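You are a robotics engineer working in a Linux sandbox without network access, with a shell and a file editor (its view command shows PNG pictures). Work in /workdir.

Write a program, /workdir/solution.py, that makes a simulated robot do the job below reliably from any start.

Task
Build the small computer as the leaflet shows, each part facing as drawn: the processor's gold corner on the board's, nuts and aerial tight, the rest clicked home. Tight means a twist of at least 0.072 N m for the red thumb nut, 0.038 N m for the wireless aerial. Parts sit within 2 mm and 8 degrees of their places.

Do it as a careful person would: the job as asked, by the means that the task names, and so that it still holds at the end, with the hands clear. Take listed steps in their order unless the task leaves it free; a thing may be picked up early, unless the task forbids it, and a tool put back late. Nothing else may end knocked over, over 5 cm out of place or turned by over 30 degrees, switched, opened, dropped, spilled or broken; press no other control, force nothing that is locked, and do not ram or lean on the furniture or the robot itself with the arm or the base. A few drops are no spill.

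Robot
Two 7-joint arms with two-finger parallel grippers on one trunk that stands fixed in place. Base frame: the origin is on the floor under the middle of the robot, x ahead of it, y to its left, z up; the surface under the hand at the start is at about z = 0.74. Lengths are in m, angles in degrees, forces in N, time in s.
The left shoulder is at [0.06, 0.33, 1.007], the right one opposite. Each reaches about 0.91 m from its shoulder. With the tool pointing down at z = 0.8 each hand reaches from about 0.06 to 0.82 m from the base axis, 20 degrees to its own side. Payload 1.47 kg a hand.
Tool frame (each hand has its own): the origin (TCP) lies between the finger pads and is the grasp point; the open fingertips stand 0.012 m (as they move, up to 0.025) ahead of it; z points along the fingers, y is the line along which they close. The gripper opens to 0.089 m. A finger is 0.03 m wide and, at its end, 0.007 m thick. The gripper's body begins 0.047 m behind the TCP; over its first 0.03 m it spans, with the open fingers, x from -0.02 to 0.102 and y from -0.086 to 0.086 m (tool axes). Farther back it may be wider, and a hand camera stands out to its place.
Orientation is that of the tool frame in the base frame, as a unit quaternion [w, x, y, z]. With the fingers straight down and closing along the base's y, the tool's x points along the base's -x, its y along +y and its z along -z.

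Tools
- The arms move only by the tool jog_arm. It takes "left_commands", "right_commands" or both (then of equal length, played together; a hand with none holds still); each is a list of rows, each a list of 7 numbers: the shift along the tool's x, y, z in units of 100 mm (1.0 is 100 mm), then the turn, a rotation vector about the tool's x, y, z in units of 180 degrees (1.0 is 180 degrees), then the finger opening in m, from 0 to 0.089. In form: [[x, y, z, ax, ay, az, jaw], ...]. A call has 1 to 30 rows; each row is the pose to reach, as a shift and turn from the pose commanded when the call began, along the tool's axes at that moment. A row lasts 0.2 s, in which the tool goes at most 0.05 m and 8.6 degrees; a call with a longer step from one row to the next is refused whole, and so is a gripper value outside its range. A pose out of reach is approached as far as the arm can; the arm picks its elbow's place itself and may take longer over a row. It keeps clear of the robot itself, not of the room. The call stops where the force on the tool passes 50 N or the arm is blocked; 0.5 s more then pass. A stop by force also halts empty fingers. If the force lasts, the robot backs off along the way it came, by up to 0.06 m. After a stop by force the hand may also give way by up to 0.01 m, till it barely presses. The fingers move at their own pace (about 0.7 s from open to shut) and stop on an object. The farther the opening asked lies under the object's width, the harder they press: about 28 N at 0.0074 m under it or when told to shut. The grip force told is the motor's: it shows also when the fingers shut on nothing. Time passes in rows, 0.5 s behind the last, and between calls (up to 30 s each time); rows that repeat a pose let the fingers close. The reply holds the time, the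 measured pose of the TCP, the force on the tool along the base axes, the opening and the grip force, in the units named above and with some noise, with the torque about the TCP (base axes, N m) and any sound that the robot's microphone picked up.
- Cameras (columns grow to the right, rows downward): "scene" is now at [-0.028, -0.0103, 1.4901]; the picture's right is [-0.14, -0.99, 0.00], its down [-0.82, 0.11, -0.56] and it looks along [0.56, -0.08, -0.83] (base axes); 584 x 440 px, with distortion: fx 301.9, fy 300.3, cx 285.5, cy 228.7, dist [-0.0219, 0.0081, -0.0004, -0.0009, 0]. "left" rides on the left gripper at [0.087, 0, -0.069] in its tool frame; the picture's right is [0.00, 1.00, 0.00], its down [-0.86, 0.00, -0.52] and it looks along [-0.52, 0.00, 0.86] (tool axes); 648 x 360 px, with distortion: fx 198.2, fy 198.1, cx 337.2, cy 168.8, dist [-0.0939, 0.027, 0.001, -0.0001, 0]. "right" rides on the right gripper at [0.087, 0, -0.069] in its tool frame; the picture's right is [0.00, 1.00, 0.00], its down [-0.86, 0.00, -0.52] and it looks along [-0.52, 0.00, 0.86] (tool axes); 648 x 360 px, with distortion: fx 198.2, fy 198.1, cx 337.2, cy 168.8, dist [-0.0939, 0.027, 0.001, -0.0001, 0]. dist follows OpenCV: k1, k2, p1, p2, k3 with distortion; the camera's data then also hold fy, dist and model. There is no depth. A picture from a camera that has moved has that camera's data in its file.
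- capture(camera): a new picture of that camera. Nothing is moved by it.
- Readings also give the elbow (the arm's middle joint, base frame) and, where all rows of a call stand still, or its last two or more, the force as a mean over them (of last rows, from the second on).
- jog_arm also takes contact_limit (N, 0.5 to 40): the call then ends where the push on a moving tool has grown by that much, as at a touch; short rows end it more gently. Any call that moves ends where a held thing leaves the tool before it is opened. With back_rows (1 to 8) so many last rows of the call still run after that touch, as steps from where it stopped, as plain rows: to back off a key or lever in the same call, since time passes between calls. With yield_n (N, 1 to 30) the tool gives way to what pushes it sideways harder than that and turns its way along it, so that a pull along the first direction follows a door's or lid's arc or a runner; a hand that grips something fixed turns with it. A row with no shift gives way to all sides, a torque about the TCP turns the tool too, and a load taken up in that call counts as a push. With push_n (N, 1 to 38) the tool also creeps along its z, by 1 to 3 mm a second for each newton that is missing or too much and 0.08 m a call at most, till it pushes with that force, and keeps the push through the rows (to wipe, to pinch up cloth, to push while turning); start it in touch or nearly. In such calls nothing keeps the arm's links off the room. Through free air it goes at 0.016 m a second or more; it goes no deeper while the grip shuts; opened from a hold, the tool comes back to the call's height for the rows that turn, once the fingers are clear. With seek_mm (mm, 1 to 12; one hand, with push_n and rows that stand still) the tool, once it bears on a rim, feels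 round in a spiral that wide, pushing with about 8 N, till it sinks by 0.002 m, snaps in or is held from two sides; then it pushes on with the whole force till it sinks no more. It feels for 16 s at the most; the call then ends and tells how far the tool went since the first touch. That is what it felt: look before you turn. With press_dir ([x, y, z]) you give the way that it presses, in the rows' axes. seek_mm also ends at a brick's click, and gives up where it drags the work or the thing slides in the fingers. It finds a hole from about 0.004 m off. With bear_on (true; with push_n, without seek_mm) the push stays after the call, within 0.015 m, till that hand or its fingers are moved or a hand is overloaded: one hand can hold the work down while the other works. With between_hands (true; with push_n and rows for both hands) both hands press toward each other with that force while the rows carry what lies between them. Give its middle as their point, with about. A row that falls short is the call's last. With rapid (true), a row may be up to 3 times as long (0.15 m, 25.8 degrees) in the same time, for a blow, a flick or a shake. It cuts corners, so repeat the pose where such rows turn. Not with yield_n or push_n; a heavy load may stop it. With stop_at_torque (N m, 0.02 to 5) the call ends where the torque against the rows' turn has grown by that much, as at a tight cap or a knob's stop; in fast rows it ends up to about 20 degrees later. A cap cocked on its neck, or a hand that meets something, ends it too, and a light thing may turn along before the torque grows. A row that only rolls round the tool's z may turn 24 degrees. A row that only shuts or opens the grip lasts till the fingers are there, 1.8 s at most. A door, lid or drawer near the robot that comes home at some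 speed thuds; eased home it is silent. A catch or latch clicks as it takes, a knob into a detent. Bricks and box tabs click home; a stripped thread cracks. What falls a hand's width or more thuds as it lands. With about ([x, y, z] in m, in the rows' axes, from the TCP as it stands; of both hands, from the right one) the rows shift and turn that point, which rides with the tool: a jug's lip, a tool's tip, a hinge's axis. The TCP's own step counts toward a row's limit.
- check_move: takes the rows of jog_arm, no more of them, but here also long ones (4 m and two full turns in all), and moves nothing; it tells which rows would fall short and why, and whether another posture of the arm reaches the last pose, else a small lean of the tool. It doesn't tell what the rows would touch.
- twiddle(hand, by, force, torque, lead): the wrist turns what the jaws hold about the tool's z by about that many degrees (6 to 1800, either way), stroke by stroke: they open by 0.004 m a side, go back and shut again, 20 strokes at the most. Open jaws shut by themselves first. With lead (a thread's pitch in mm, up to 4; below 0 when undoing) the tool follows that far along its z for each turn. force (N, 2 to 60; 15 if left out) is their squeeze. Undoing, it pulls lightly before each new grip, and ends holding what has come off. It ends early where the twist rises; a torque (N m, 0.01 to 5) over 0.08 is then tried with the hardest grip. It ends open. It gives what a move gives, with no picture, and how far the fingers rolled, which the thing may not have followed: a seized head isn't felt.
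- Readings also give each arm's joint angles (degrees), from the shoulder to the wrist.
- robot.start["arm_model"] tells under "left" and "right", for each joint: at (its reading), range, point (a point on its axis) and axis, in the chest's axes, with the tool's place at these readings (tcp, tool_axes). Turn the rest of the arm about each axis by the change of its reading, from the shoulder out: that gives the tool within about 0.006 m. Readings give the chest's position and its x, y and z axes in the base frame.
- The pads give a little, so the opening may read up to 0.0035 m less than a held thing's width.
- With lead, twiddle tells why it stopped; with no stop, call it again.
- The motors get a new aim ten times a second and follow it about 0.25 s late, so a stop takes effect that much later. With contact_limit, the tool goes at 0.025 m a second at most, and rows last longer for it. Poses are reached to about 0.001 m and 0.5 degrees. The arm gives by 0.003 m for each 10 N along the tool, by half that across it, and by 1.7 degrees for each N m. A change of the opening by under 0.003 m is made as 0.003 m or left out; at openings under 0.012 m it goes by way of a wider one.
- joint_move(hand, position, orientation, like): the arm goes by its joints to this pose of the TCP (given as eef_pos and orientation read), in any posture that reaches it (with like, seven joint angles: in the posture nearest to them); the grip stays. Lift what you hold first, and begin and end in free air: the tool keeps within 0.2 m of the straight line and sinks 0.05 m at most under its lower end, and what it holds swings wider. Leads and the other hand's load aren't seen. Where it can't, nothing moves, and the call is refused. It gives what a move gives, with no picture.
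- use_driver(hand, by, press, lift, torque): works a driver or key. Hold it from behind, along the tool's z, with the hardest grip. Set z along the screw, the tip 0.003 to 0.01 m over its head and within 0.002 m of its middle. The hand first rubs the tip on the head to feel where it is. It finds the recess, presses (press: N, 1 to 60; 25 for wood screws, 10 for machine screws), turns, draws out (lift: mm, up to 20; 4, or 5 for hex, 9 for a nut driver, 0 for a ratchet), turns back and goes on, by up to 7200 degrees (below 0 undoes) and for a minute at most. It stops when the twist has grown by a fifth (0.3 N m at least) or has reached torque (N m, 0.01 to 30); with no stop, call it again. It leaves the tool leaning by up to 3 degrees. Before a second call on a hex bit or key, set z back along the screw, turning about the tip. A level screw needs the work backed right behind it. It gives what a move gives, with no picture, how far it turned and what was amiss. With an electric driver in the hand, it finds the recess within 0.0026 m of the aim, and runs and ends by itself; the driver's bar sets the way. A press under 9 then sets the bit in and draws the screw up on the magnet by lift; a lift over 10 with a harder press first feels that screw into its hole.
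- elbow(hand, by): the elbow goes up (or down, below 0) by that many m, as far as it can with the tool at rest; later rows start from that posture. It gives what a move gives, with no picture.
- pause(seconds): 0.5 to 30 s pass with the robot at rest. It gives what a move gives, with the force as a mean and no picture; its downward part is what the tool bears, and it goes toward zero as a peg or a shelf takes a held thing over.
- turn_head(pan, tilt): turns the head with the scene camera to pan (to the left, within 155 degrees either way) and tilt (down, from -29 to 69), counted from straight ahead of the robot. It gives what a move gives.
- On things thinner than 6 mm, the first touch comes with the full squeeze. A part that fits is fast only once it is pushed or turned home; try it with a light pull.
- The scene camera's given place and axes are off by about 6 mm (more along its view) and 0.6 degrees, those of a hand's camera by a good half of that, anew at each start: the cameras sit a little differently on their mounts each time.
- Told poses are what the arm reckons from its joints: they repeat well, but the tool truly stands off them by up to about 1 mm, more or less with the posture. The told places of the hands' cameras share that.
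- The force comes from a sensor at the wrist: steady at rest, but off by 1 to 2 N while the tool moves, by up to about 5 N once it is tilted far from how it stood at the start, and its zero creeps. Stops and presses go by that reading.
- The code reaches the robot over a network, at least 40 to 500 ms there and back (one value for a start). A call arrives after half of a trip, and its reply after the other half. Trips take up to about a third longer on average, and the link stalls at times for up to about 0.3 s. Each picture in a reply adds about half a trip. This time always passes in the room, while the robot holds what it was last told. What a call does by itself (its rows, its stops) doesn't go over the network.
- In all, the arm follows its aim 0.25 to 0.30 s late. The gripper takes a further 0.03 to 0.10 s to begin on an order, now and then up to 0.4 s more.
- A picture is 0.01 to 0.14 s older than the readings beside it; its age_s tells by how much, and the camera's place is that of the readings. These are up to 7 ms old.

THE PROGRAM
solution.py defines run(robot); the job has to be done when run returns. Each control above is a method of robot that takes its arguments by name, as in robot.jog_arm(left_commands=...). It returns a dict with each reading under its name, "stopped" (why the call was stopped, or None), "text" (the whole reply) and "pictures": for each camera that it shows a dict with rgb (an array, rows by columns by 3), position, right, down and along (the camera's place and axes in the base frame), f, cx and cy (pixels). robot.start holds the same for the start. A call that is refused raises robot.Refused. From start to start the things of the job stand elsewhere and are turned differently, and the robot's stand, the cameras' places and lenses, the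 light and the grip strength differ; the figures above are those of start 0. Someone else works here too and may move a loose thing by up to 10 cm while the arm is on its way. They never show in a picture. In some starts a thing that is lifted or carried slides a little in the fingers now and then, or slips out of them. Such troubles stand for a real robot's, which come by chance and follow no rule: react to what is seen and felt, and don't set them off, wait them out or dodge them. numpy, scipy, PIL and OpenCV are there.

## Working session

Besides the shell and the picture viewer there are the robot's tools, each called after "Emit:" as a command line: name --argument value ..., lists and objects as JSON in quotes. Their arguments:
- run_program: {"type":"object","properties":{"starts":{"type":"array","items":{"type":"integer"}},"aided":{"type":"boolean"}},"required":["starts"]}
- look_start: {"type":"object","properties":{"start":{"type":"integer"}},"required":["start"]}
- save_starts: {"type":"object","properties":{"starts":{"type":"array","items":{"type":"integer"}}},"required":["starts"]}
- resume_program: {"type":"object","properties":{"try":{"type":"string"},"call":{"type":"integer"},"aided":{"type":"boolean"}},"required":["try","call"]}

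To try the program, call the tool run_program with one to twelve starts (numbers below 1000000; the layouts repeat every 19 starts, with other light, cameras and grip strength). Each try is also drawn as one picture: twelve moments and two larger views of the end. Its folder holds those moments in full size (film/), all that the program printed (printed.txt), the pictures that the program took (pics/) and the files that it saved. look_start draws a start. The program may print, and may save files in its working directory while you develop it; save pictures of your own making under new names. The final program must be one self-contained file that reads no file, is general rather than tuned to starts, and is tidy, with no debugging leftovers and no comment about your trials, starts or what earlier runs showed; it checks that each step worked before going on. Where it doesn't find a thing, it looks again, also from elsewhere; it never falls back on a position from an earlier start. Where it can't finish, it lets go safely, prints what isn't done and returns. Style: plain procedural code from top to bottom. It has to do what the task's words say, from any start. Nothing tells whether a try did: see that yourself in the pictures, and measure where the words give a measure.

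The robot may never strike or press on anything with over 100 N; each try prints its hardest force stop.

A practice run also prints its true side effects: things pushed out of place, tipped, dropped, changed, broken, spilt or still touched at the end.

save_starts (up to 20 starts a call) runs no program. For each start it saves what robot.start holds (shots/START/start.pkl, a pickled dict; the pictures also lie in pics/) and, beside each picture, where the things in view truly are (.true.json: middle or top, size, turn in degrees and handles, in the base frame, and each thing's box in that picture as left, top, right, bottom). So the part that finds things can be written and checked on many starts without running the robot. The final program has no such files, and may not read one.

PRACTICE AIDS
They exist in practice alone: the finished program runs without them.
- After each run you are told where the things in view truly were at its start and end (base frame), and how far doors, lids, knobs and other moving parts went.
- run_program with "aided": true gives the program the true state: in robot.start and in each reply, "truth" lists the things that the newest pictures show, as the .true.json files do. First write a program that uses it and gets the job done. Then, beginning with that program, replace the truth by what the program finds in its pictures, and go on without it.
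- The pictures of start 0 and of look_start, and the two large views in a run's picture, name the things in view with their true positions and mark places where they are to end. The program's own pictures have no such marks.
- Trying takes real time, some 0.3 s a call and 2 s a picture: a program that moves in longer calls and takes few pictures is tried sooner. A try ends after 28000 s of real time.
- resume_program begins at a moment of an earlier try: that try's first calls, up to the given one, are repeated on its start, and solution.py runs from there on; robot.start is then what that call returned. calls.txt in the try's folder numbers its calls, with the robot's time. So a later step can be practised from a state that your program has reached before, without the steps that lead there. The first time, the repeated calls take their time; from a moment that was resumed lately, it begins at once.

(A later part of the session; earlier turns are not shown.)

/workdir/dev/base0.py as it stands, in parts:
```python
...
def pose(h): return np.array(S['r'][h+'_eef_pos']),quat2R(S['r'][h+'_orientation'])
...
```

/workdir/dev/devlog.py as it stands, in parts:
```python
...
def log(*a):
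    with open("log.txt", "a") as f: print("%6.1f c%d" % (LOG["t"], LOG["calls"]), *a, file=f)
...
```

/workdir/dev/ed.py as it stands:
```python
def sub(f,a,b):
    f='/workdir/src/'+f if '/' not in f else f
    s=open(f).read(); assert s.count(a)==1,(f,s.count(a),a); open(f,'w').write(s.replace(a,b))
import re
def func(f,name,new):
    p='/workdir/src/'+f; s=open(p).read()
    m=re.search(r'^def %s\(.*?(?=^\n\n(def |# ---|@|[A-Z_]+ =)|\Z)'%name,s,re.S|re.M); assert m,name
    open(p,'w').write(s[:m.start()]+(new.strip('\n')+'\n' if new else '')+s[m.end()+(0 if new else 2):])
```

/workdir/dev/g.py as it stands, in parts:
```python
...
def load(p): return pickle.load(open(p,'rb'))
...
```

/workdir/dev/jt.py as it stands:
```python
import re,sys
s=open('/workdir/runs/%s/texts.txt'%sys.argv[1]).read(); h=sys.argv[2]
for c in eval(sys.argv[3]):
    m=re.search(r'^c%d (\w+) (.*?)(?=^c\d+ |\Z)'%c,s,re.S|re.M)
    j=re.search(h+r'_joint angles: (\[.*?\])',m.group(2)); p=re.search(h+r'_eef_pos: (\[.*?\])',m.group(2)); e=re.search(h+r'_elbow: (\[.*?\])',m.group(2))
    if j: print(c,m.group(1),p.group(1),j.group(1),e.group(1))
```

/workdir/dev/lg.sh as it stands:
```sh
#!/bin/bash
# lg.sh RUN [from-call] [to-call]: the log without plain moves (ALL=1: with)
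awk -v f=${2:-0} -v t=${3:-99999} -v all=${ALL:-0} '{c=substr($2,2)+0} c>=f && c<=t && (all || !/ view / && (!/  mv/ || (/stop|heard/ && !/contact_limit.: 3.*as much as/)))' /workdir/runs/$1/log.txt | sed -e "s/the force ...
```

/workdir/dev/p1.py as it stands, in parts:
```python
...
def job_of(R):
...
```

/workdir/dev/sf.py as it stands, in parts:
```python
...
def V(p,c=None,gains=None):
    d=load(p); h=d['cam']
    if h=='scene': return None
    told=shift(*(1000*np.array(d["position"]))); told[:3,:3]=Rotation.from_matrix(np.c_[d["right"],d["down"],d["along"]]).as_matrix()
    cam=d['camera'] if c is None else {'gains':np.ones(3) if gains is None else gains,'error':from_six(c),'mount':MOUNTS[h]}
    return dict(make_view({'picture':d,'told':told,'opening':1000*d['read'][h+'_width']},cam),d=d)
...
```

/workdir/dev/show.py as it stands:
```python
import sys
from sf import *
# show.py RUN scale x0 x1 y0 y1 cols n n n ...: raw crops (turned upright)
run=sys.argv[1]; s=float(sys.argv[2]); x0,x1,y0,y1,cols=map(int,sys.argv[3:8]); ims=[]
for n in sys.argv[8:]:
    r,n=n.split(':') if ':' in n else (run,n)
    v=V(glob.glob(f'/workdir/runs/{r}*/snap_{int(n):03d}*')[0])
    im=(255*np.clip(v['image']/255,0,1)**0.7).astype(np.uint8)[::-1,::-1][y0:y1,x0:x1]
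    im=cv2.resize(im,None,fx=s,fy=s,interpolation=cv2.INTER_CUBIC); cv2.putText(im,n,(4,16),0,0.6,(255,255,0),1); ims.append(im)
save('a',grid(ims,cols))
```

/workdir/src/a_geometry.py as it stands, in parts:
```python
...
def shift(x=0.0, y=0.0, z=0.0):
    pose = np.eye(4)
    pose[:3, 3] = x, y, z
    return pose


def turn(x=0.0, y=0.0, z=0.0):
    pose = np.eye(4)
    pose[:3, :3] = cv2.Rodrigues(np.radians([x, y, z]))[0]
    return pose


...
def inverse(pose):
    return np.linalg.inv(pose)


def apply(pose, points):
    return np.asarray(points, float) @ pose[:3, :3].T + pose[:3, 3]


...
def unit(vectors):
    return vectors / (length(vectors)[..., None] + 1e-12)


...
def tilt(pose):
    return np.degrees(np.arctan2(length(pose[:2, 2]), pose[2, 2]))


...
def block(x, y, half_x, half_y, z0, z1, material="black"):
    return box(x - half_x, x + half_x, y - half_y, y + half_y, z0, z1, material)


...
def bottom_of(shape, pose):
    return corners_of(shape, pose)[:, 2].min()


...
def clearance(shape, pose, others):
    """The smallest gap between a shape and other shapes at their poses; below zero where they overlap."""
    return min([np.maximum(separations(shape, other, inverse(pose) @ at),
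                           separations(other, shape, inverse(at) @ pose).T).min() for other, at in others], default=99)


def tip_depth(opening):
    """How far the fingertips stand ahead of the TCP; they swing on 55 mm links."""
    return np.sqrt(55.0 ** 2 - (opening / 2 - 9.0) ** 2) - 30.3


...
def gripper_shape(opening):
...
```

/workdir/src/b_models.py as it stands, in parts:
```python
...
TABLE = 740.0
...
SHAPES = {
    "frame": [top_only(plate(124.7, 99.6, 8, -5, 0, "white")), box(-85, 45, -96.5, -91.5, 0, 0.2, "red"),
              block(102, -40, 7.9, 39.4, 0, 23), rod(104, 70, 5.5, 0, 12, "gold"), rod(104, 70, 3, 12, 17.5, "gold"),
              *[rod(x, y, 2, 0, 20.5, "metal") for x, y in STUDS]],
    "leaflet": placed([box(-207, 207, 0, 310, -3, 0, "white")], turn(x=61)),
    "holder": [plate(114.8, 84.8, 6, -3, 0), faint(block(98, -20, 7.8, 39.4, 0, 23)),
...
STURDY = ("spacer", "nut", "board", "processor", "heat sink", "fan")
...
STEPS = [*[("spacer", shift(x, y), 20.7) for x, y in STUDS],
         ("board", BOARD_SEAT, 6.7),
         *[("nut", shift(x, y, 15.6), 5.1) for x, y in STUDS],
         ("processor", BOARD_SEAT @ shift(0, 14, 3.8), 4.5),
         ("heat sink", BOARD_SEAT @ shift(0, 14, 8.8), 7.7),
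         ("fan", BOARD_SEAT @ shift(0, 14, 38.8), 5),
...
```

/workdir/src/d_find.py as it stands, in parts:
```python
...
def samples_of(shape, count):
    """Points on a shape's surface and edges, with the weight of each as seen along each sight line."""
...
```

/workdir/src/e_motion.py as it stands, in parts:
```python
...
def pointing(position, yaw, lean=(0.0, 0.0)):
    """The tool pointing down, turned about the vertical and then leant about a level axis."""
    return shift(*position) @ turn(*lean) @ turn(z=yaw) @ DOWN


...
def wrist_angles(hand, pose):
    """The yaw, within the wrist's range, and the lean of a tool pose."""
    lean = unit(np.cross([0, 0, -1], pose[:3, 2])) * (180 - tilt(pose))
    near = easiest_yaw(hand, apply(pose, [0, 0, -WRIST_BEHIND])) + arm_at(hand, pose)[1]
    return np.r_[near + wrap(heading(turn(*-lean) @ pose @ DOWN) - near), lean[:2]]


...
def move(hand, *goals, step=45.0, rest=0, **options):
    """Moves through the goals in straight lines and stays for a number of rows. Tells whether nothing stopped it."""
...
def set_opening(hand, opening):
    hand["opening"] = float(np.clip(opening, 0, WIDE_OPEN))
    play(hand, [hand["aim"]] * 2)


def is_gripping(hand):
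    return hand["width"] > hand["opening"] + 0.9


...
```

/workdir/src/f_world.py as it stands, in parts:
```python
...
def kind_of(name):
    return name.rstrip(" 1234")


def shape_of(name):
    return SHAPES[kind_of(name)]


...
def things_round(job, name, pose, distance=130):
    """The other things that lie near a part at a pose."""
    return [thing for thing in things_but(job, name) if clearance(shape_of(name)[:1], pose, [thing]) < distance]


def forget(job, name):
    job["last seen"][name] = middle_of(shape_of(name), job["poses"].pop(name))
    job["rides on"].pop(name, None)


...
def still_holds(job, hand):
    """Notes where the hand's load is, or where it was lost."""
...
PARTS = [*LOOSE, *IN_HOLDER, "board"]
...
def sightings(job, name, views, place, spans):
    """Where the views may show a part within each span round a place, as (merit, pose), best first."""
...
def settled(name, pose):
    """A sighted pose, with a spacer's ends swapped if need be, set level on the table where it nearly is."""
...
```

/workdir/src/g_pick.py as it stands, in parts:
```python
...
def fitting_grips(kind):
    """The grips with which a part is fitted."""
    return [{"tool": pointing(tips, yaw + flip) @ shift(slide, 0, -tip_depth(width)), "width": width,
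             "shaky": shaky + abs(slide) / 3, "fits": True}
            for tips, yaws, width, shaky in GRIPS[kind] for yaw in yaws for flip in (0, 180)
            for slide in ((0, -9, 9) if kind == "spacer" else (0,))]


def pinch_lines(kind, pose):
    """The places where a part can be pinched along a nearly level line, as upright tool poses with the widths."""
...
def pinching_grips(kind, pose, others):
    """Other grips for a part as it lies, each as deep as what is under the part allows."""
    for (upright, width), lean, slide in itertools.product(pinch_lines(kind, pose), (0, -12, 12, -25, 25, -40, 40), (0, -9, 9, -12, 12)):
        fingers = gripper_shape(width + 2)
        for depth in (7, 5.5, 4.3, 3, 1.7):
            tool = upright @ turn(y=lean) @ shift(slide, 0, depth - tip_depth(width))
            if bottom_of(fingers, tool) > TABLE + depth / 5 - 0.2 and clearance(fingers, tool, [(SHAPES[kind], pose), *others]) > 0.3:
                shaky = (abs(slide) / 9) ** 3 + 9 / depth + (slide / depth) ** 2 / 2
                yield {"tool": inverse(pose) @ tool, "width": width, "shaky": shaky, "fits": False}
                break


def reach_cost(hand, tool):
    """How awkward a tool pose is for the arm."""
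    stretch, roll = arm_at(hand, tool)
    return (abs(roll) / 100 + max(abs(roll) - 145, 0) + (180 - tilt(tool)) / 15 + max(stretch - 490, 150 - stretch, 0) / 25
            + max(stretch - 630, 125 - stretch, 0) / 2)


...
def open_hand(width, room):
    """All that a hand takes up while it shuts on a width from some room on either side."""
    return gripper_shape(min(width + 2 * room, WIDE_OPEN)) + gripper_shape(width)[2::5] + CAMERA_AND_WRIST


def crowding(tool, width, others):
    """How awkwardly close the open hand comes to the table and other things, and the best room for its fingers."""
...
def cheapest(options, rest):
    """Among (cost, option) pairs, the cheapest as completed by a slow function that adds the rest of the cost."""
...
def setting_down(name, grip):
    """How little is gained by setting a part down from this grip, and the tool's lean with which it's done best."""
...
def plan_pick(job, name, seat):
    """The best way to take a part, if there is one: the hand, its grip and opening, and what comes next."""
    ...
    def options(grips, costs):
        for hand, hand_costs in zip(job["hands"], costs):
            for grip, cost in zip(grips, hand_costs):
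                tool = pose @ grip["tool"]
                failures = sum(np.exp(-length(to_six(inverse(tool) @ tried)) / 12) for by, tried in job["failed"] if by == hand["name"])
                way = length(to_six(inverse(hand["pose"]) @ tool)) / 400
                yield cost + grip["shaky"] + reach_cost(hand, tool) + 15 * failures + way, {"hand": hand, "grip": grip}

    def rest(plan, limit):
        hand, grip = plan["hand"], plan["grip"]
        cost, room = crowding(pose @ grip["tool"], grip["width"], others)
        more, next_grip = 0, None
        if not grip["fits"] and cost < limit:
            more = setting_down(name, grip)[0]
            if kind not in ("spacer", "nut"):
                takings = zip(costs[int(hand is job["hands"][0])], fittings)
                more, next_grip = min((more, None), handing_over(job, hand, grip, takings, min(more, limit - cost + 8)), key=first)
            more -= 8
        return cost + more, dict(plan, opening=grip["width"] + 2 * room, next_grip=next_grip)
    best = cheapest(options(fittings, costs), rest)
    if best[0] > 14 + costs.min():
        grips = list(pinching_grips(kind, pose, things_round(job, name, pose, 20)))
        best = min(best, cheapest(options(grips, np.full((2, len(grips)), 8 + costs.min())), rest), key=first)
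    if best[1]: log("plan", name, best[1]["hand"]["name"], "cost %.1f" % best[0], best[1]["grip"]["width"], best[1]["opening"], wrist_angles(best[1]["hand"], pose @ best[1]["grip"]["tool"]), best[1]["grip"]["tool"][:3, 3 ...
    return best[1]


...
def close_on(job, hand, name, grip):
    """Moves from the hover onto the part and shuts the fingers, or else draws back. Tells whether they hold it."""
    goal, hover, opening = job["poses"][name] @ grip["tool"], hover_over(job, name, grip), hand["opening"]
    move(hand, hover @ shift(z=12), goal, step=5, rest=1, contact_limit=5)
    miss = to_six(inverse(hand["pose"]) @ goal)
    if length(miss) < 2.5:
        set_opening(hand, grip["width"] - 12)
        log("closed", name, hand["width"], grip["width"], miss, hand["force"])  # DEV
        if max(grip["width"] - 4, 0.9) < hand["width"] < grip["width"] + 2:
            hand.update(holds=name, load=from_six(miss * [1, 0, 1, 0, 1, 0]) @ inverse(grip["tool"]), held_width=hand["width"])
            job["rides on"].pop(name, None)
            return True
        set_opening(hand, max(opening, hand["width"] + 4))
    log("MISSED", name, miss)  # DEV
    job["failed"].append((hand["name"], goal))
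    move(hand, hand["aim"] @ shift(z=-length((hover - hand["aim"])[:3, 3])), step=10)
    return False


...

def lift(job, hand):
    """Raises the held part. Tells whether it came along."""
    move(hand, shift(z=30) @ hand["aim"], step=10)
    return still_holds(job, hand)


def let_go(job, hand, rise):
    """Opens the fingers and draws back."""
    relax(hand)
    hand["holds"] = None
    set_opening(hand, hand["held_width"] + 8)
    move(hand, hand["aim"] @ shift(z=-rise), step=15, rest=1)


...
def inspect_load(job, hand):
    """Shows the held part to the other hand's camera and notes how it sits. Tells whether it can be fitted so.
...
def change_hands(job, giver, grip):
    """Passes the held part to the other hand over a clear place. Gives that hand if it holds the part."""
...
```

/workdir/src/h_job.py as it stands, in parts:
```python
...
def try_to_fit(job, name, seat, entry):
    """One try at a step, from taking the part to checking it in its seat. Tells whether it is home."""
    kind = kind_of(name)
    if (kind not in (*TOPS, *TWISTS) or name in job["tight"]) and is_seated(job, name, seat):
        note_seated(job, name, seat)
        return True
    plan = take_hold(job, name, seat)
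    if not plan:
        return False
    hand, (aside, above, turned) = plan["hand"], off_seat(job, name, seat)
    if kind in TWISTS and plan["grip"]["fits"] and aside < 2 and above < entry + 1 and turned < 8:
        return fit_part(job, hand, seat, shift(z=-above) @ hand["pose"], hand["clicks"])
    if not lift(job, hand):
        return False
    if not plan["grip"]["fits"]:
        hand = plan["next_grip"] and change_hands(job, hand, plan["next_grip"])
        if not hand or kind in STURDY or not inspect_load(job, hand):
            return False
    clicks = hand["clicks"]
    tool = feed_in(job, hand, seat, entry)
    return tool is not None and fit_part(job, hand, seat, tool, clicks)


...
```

```bash
cd /workdir; ALL=1 W=250 dev/lg.sh 025_start3 110 115 | grep " mv"; python3 dev/jt.py 025_start3 left '[112,114,131,133,170,172]'; grep -A3 "^c114 " runs/025_start3/texts.txt | cut -c1-300; cd dev; python3 show.py 025_start3 1.3 130 520 30 300 3 121 122 123 124 34 48
```

```text
c110 mv l [284.9 246.2 814.6] err [0.4 0.2 0.5 0.1 0.0 0.0] F [0.0 0.3 -0.1] w 88.8 
c111 mv l [247.7 260.2 814.6] err [0.3 -0.5 -0.5 0.1 0.0 0.1] F [-0.2 -0.3 -0.2] w 22.8 
c112 mv l [247.7 260.2 800.6] err [0.1 -0.0 0.4 0.1 -0.0 0.2] F [-0.1 -0.1 -0.2] w 22.8 {contact_limit: 8} 
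c114 mv l [246. 260.8 769.9] err [2.1 -0.1 -28.5 0.1 0.1 0.2] F [-0.1 -0.2 -0.1] w 22.8 {contact_limit: 5} 
c115 mv l [248. 260.1 801.5] err [-0.4 -0.2 0.5 0.1 0.1 0.2] F [-0.1 -0.2 0.2] w 22.8 
112 jog_arm [0.2479, 0.2602, 0.8002] [9.5, -42.0, 18.4, 181.2, 18.8, 40.8, -10.0] [-0.099, 0.3401, 1.2581]
114 jog_arm [0.2481, 0.2603, 0.7984] [6.2, -42.0, 23.8, 181.1, 24.2, 40.9, -13.3] [-0.102, 0.3261, 1.2571]
131 jog_arm [0.2475, 0.2603, 0.8004] [9.5, -42.1, 18.1, 181.1, 18.6, 41.1, -69.1] [-0.1, 0.3401, 1.258]
133 jog_arm [0.2473, 0.2602, 0.7966] [6.8, -41.3, 22.8, 181.1, 23.5, 40.4, -71.9] [-0.0981, 0.328, 1.2591]
170 jog_arm [0.2479, 0.2601, 0.8004] [32.1, -41.9, -19.7, 181.0, -19.7, 41.2, -108.8] [-0.065, 0.4291, 1.258]
172 jog_arm [0.2483, 0.2607, 0.767] [41.3, -30.8, -37.0, 181.1, -38.2, 29.7, -98.3] [-0.0049, 0.429, 1.2801]
c114 jog_arm time: 221.6
left_eef_pos: [0.2481, 0.2603, 0.7984]
left_orientation: [-0.001, 0.986, -0.165, 0.001]
left_force: [-0.1, 0.3, 0.1]
```

View /workdir/pics/a.png

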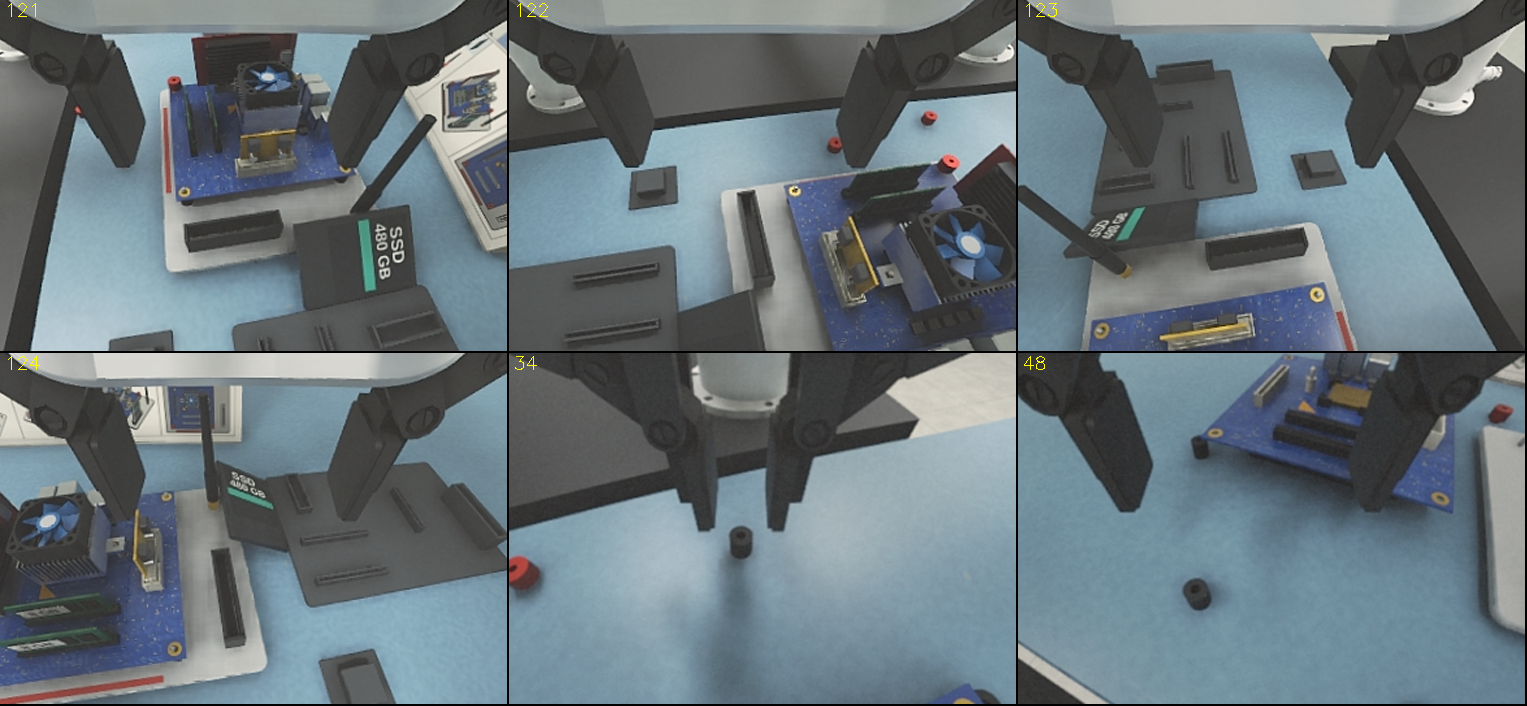

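```bash
cd /workdir/dev && cat > p4.py <<'EOF'
# p4.py RUN NAME first_snap: hunt in 4 snaps and show grip costs
from p1 import *
def case(R,name,n,count=4):
    cache='/tmp/case_%s_%s_%d.pkl'%(R,name,n)
    if not os.path.exists(cache):
        job=job_of(R); vs=[V(glob.glob('/workdir/runs/%s/snap_%03d*'%(R,k))[0]) for k in range(n,n+count)]
        job['poses']=dict(vs[0]['d']['poses']); job['rides on']=vs[0]['d']['rides']; job['poses'].pop(name,None)
        m,p=sightings(job,name,vs,vs[0]['tool'][:3,3],(25,50,100))[0]; job['poses'][name]=settled(name,p); job['merit']=m
        pickle.dump(job,open(cache,'wb'))
    return pickle.load(open(cache,'rb'))
if __name__=='__main__':
    name=sys.argv[2]; job=case(sys.argv[1],name,int(sys.argv[3])); pose=job['poses'][name]; kind=kind_of(name)
    print(job['merit'],pose[:3].round(2).tolist(),bottom_of(shape_of(name),pose))
    grips=list(pinching_grips(kind,pose,things_round(job,name,pose,20))); print(len(list(pinch_lines(kind,pose))),len(grips))
    rows=[]
    for g in grips+fitting_grips(kind):
        tool=pose@g['tool']; c,room=crowding(tool,g['width'],things_round(job,name,pose,220))
        worst=min((clearance(open_hand(g['width'],room),tool,[(shape_of(n),p)]),n) for n,p in job['poses'].items() if n!=name)
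        rc=[reach_cost(h,tool) for h in job['hands']]
        rows.append((c+g['shaky']+min(rc),'w%.0f crowd %.1f shaky %.1f reach %.1f %.1f down %.0f'%(g['width'],c,g['shaky'],*rc,setting_down(name,g)[0]),'%.1f %s'%worst,g['tool'][:3,3],round(180-tilt(tool)),g['fits']))
    for r in sorted(rows,key=first)[:6]: print(*r[1:])
    sf.log=print; t=time.time(); plan_pick(job,name,next(s for k,s,_ in STEPS if k==kind)); print(time.time()-t)
EOF
export OMP_NUM_THREADS=1; python3 p4.py 025_start3 drive 125
```

```text
025_start3 frame 0.90 [-2.44 -3.36 -0.17] 18s 23 23 []
    [('processor', [0.74, 0.45]), ('graphics card', [0.76, 0.56]), ('fan', [0.81, 0.43]), ('heat sink', [0.71, 0.54]), ('nut', [0.88, 0.85, 0.84, 0.8, 0.59]), ('spacer', [0.94, 0.92, 0.91, 0.75, 0.71])]
3.5119891566440216 [[0.01, -0.01, 1.0, 403.31], [-0.56, -0.83, -0.0, -154.41], [0.83, -0.56, -0.01, 763.3]] 740.0
6 0
w7 crowd 2416.5 shaky 0.0 reach 118.2 60.0 down 35 -53.6 leaflet [ 0.    0.   90.42] 91 True
w7 crowd 2416.5 shaky 0.0 reach 148.8 60.0 down 35 -53.6 leaflet [-0.   -0.   90.42] 91 True
0.0552058219909668
```

```bash
cd /workdir && python3 - <<'EOF'
import sys; sys.path.insert(0,'/workdir/dev')
from ed import *
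f='g_pick.py'
sub(f,'''def reach_cost(hand, tool):''','''def rough_grips(kind, pose, others):
    """Grips that only straddle some of a part, which then shifts as the fingers shut."""
    points = apply(pose, samples_of(SHAPES[kind], 500)["points"])
    for yaw, lean in itertools.product(range(0, 180, 15), [(0, 0), (25, 0), (-25, 0), (0, 25), (0, -25)]):
        axes = pointing(points.mean(0), yaw) @ turn(*lean)
        local = apply(inverse(axes), points)
        for slide in np.linspace(local[:, 0].min() - 5, local[:, 0].max() + 5, 7):
            slab = local[abs(local[:, 0] - slide) < 16]
            for depth in (35, 25, 16, 10, 6, 3.5):
                tip = slab[:, 2].min() + depth
                low, high = (slab[pick(np.where(slab[:, 2] < tip + 1, slab[:, 1], np.nan))] for pick in (np.nanargmin, np.nanargmax))
                width, tips = high[1] - low[1], axes @ shift(slide, (low[1] + high[1]) / 2, tip)
                swept = [block(0, 0, 14, width / 2 + 8, -30, tip_depth(width / 2) - tip_depth(width))]
                if 1 < width < 80 and bottom_of(swept, tips) > TABLE and clearance(swept, tips, others) > 0:
                    yield from ({"tool": inverse(pose) @ tips @ turn(z=flip) @ shift(z=-tip_depth(width)), "width": round(width),
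                                 "shaky": 32 + 30 / depth - 14 * unit(high - low)[1], "use": "rough"} for flip in (0, 180))
                    break


def reach_cost(hand, tool):''')
sub(f,'''"shaky": shaky + abs(slide) / 3, "fits": True}''','''"shaky": shaky + abs(slide) / 3, "use": "fitting"}''')
sub(f,'''"shaky": shaky, "fits": False}''','''"shaky": shaky, "use": "pinch"}''')
sub(f,'''max(stretch - 490, 150 - stretch, 0) / 25
            + max(stretch - 630, 125 - stretch, 0) / 2)''','''max(stretch - 490, 160 - stretch, 0) / 25
            + max(stretch - 630, 2 * (138 - stretch), 0) / 2)''')
sub(f,'''        cost, room = crowding(pose @ grip["tool"], grip["width"], others)
        more, next_grip = 0, None
        if not grip["fits"] and cost < limit:''','''        cost, room = crowding(pose @ grip["tool"], grip["width"], others)
        more, next_grip = 0, None
        if grip["use"] == "rough":
            more = 20 * max(0.5 - clearance(gripper_shape(grip["width"] + 2 * room), grip["tool"], [(SHAPES[kind], shift())]), 0)
        if grip["use"] == "pinch" and cost < limit:''')
s=open('/workdir/src/'+f).read()
a=s.index('    if best[0] > 14 + costs.min():'); b=s.index('    return best[1]\n')
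s=s[:a]+'''    for limit, more_grips in [(14, pinching_grips), (35, rough_grips)]:
        if best[0] > limit + costs.min():
            grips = list(more_grips(kind, pose, things_round(job, name, pose, 25)))
            best = min(best, cheapest(options(grips, np.full((2, len(grips)), 8 + costs.min())), rest), key=first)
    log("plan", name, *([best[1]["hand"]["name"], "cost %.1f" % best[0], best[1]["grip"]["width"], best[1]["opening"], wrist_angles(best[1]["hand"], pose @ best[1]["grip"]["tool"]), best[1]["grip"]["tool"][:3, 3], "handover" if best[1]["next_grip"] else best[1]["grip"]["use"]] if best[1] else ["NONE"]))  # DEV
'''+s[b:]
open('/workdir/src/'+f,'w').write(s)
sub(f,'''        if max(grip["width"] - 4, 0.9) < hand["width"] < grip["width"] + 2:''','''        if is_gripping(hand) and (grip["use"] == "rough" or -4 < hand["width"] - grip["width"] < 2):''')
sub(f,'''        set_opening(hand, grip["width"] - 12)''','''        set_opening(hand, 0 if grip["use"] == "rough" else grip["width"] - 12)''')
func(f,'lift','''
def lift(job, hand):
    """Raises the held part, or lets go of a stray one that is caught on something. Tells whether it came along."""
    name = hand["holds"]
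    care = {"contact_limit": 7 if name == "board" else 4} if name in job["last seen"] else {}
    if not move(hand, shift(z=30) @ hand["aim"], step=10, **care) and care and still_holds(job, hand):
        log("CAUGHT", name)  # DEV
        job["failed"].append((hand["name"], hand["pose"]))
        let_go(job, hand, 45)
        forget(job, name)
    return still_holds(job, hand)
''')
sub('h_job.py','plan["grip"]["fits"] and aside','plan["grip"]["use"] == "fitting" and aside')
sub('h_job.py','''    if not plan["grip"]["fits"]:
        hand = plan["next_grip"] and change_hands(job, hand, plan["next_grip"])
        if not hand or kind in STURDY or not inspect_load(job, hand):
            return False''','''    if plan["grip"]["use"] != "fitting":
        hand = plan["next_grip"] and change_hands(job, hand, plan["next_grip"])
        if not hand or kind in STURDY:
            return False
    if (plan["next_grip"] or kind == "drive") and not inspect_load(job, hand):
        return False''')
sub('/workdir/dev/x5.py','grip["fits"]','grip["use"]=="fitting"')
sub('/workdir/dev/p4.py',"g['fits']","g['use']")
sub('/workdir/dev/p4.py',"for g in grips+fitting_grips(kind):","for g in grips+fitting_grips(kind)+list(rough_grips(kind,pose,things_round(job,name,pose,25))):")
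open('/workdir/dev/x5.py','a').write('''_do_step = do_step
def do_step(job, kind, seat, entry):
    name = next(name for name in PARTS if kind_of(name) == kind and job["rides on"].get(name) != "frame")
    ok = _do_step(job, kind, seat, entry)
    if not ok:
        log("FAILED", name); print("FAILED", name)
        if kind in ("spacer", "nut", "memory"): PARTS.remove(name); PARTS.append(name)
    return ok or kind != "board"
''')
EOF
cd dev; export OMP_NUM_THREADS=1; python3 p4.py 025_start3 drive 125; grep " view \| load mem" ../runs/025_start13/log.txt | grep -B1 "load mem" | cut -c8-130 | head -12
```

```text
3.5119891566440216 [[0.01, -0.01, 1.0, 403.31], [-0.56, -0.83, -0.0, -154.41], [0.83, -0.56, -0.01, 763.3]] 740.0
6 0
w62 crowd 0.0 shaky 21.0 reach 2.6 1.3 down 35 12.6 frame [24.54 -4.48 25.59] 0 rough
w29 crowd 1.3 shaky 19.3 reach 34.5 2.0 down 35 9.4 frame [  1.59 -29.98 109.23] 25 rough
w43 crowd 0.1 shaky 20.3 reach 40.3 2.1 down 35 11.7 holder [ 17.53 -13.45  98.43] 25 rough
w62 crowd 0.2 shaky 20.2 reach 30.9 2.2 down 35 11.4 frame [ 15.9  -16.69  78.86] 25 rough
w76 crowd 0.0 shaky 21.0 reach 26.5 2.3 down 35 14.0 holder [16.81 -7.09 68.25] 25 rough
w43 crowd 0.0 shaky 21.5 reach 30.2 2.1 down 35 12.8 frame [ 17.29 -29.61  84.51] 25 rough
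plan drive right cost 31.8 62 72.0 [-285.    0.   -0.] [24.54 -4.48 25.59] rough
1.4602365493774414
c384 view 74 left
c384 load memory 1 [-1.36 -0.01  5.34 -0.    1.19  0.02] edges 0.86 [-1.4  -0.03  5.36  0.    1.19  0.02] edges 0.86
c390 view 75 left
c390 load memory 1 [ 0.12  0.01  5.33 -0.01  1.22  0.01] edges 0.86 [ 0.12  0.02  5.35 -0.01  1.22  0.01] edges 0.86

c426 view 80 left
c426 load memory 2 [-2.59 -0.02  4.91 -0.   -2.45  0.03] edges 0.87 [-2.66 -0.03  4.92  0.   -2.5   0.02] edges 0.86
c432 view 81 left
c432 load memory 2 [-1.53 -0.01  5.37 -0.   -2.37 -0.01] edges 0.84 [-1.55 -0.    5.4  -0.   -2.47  0.  ] edges 0.85
```

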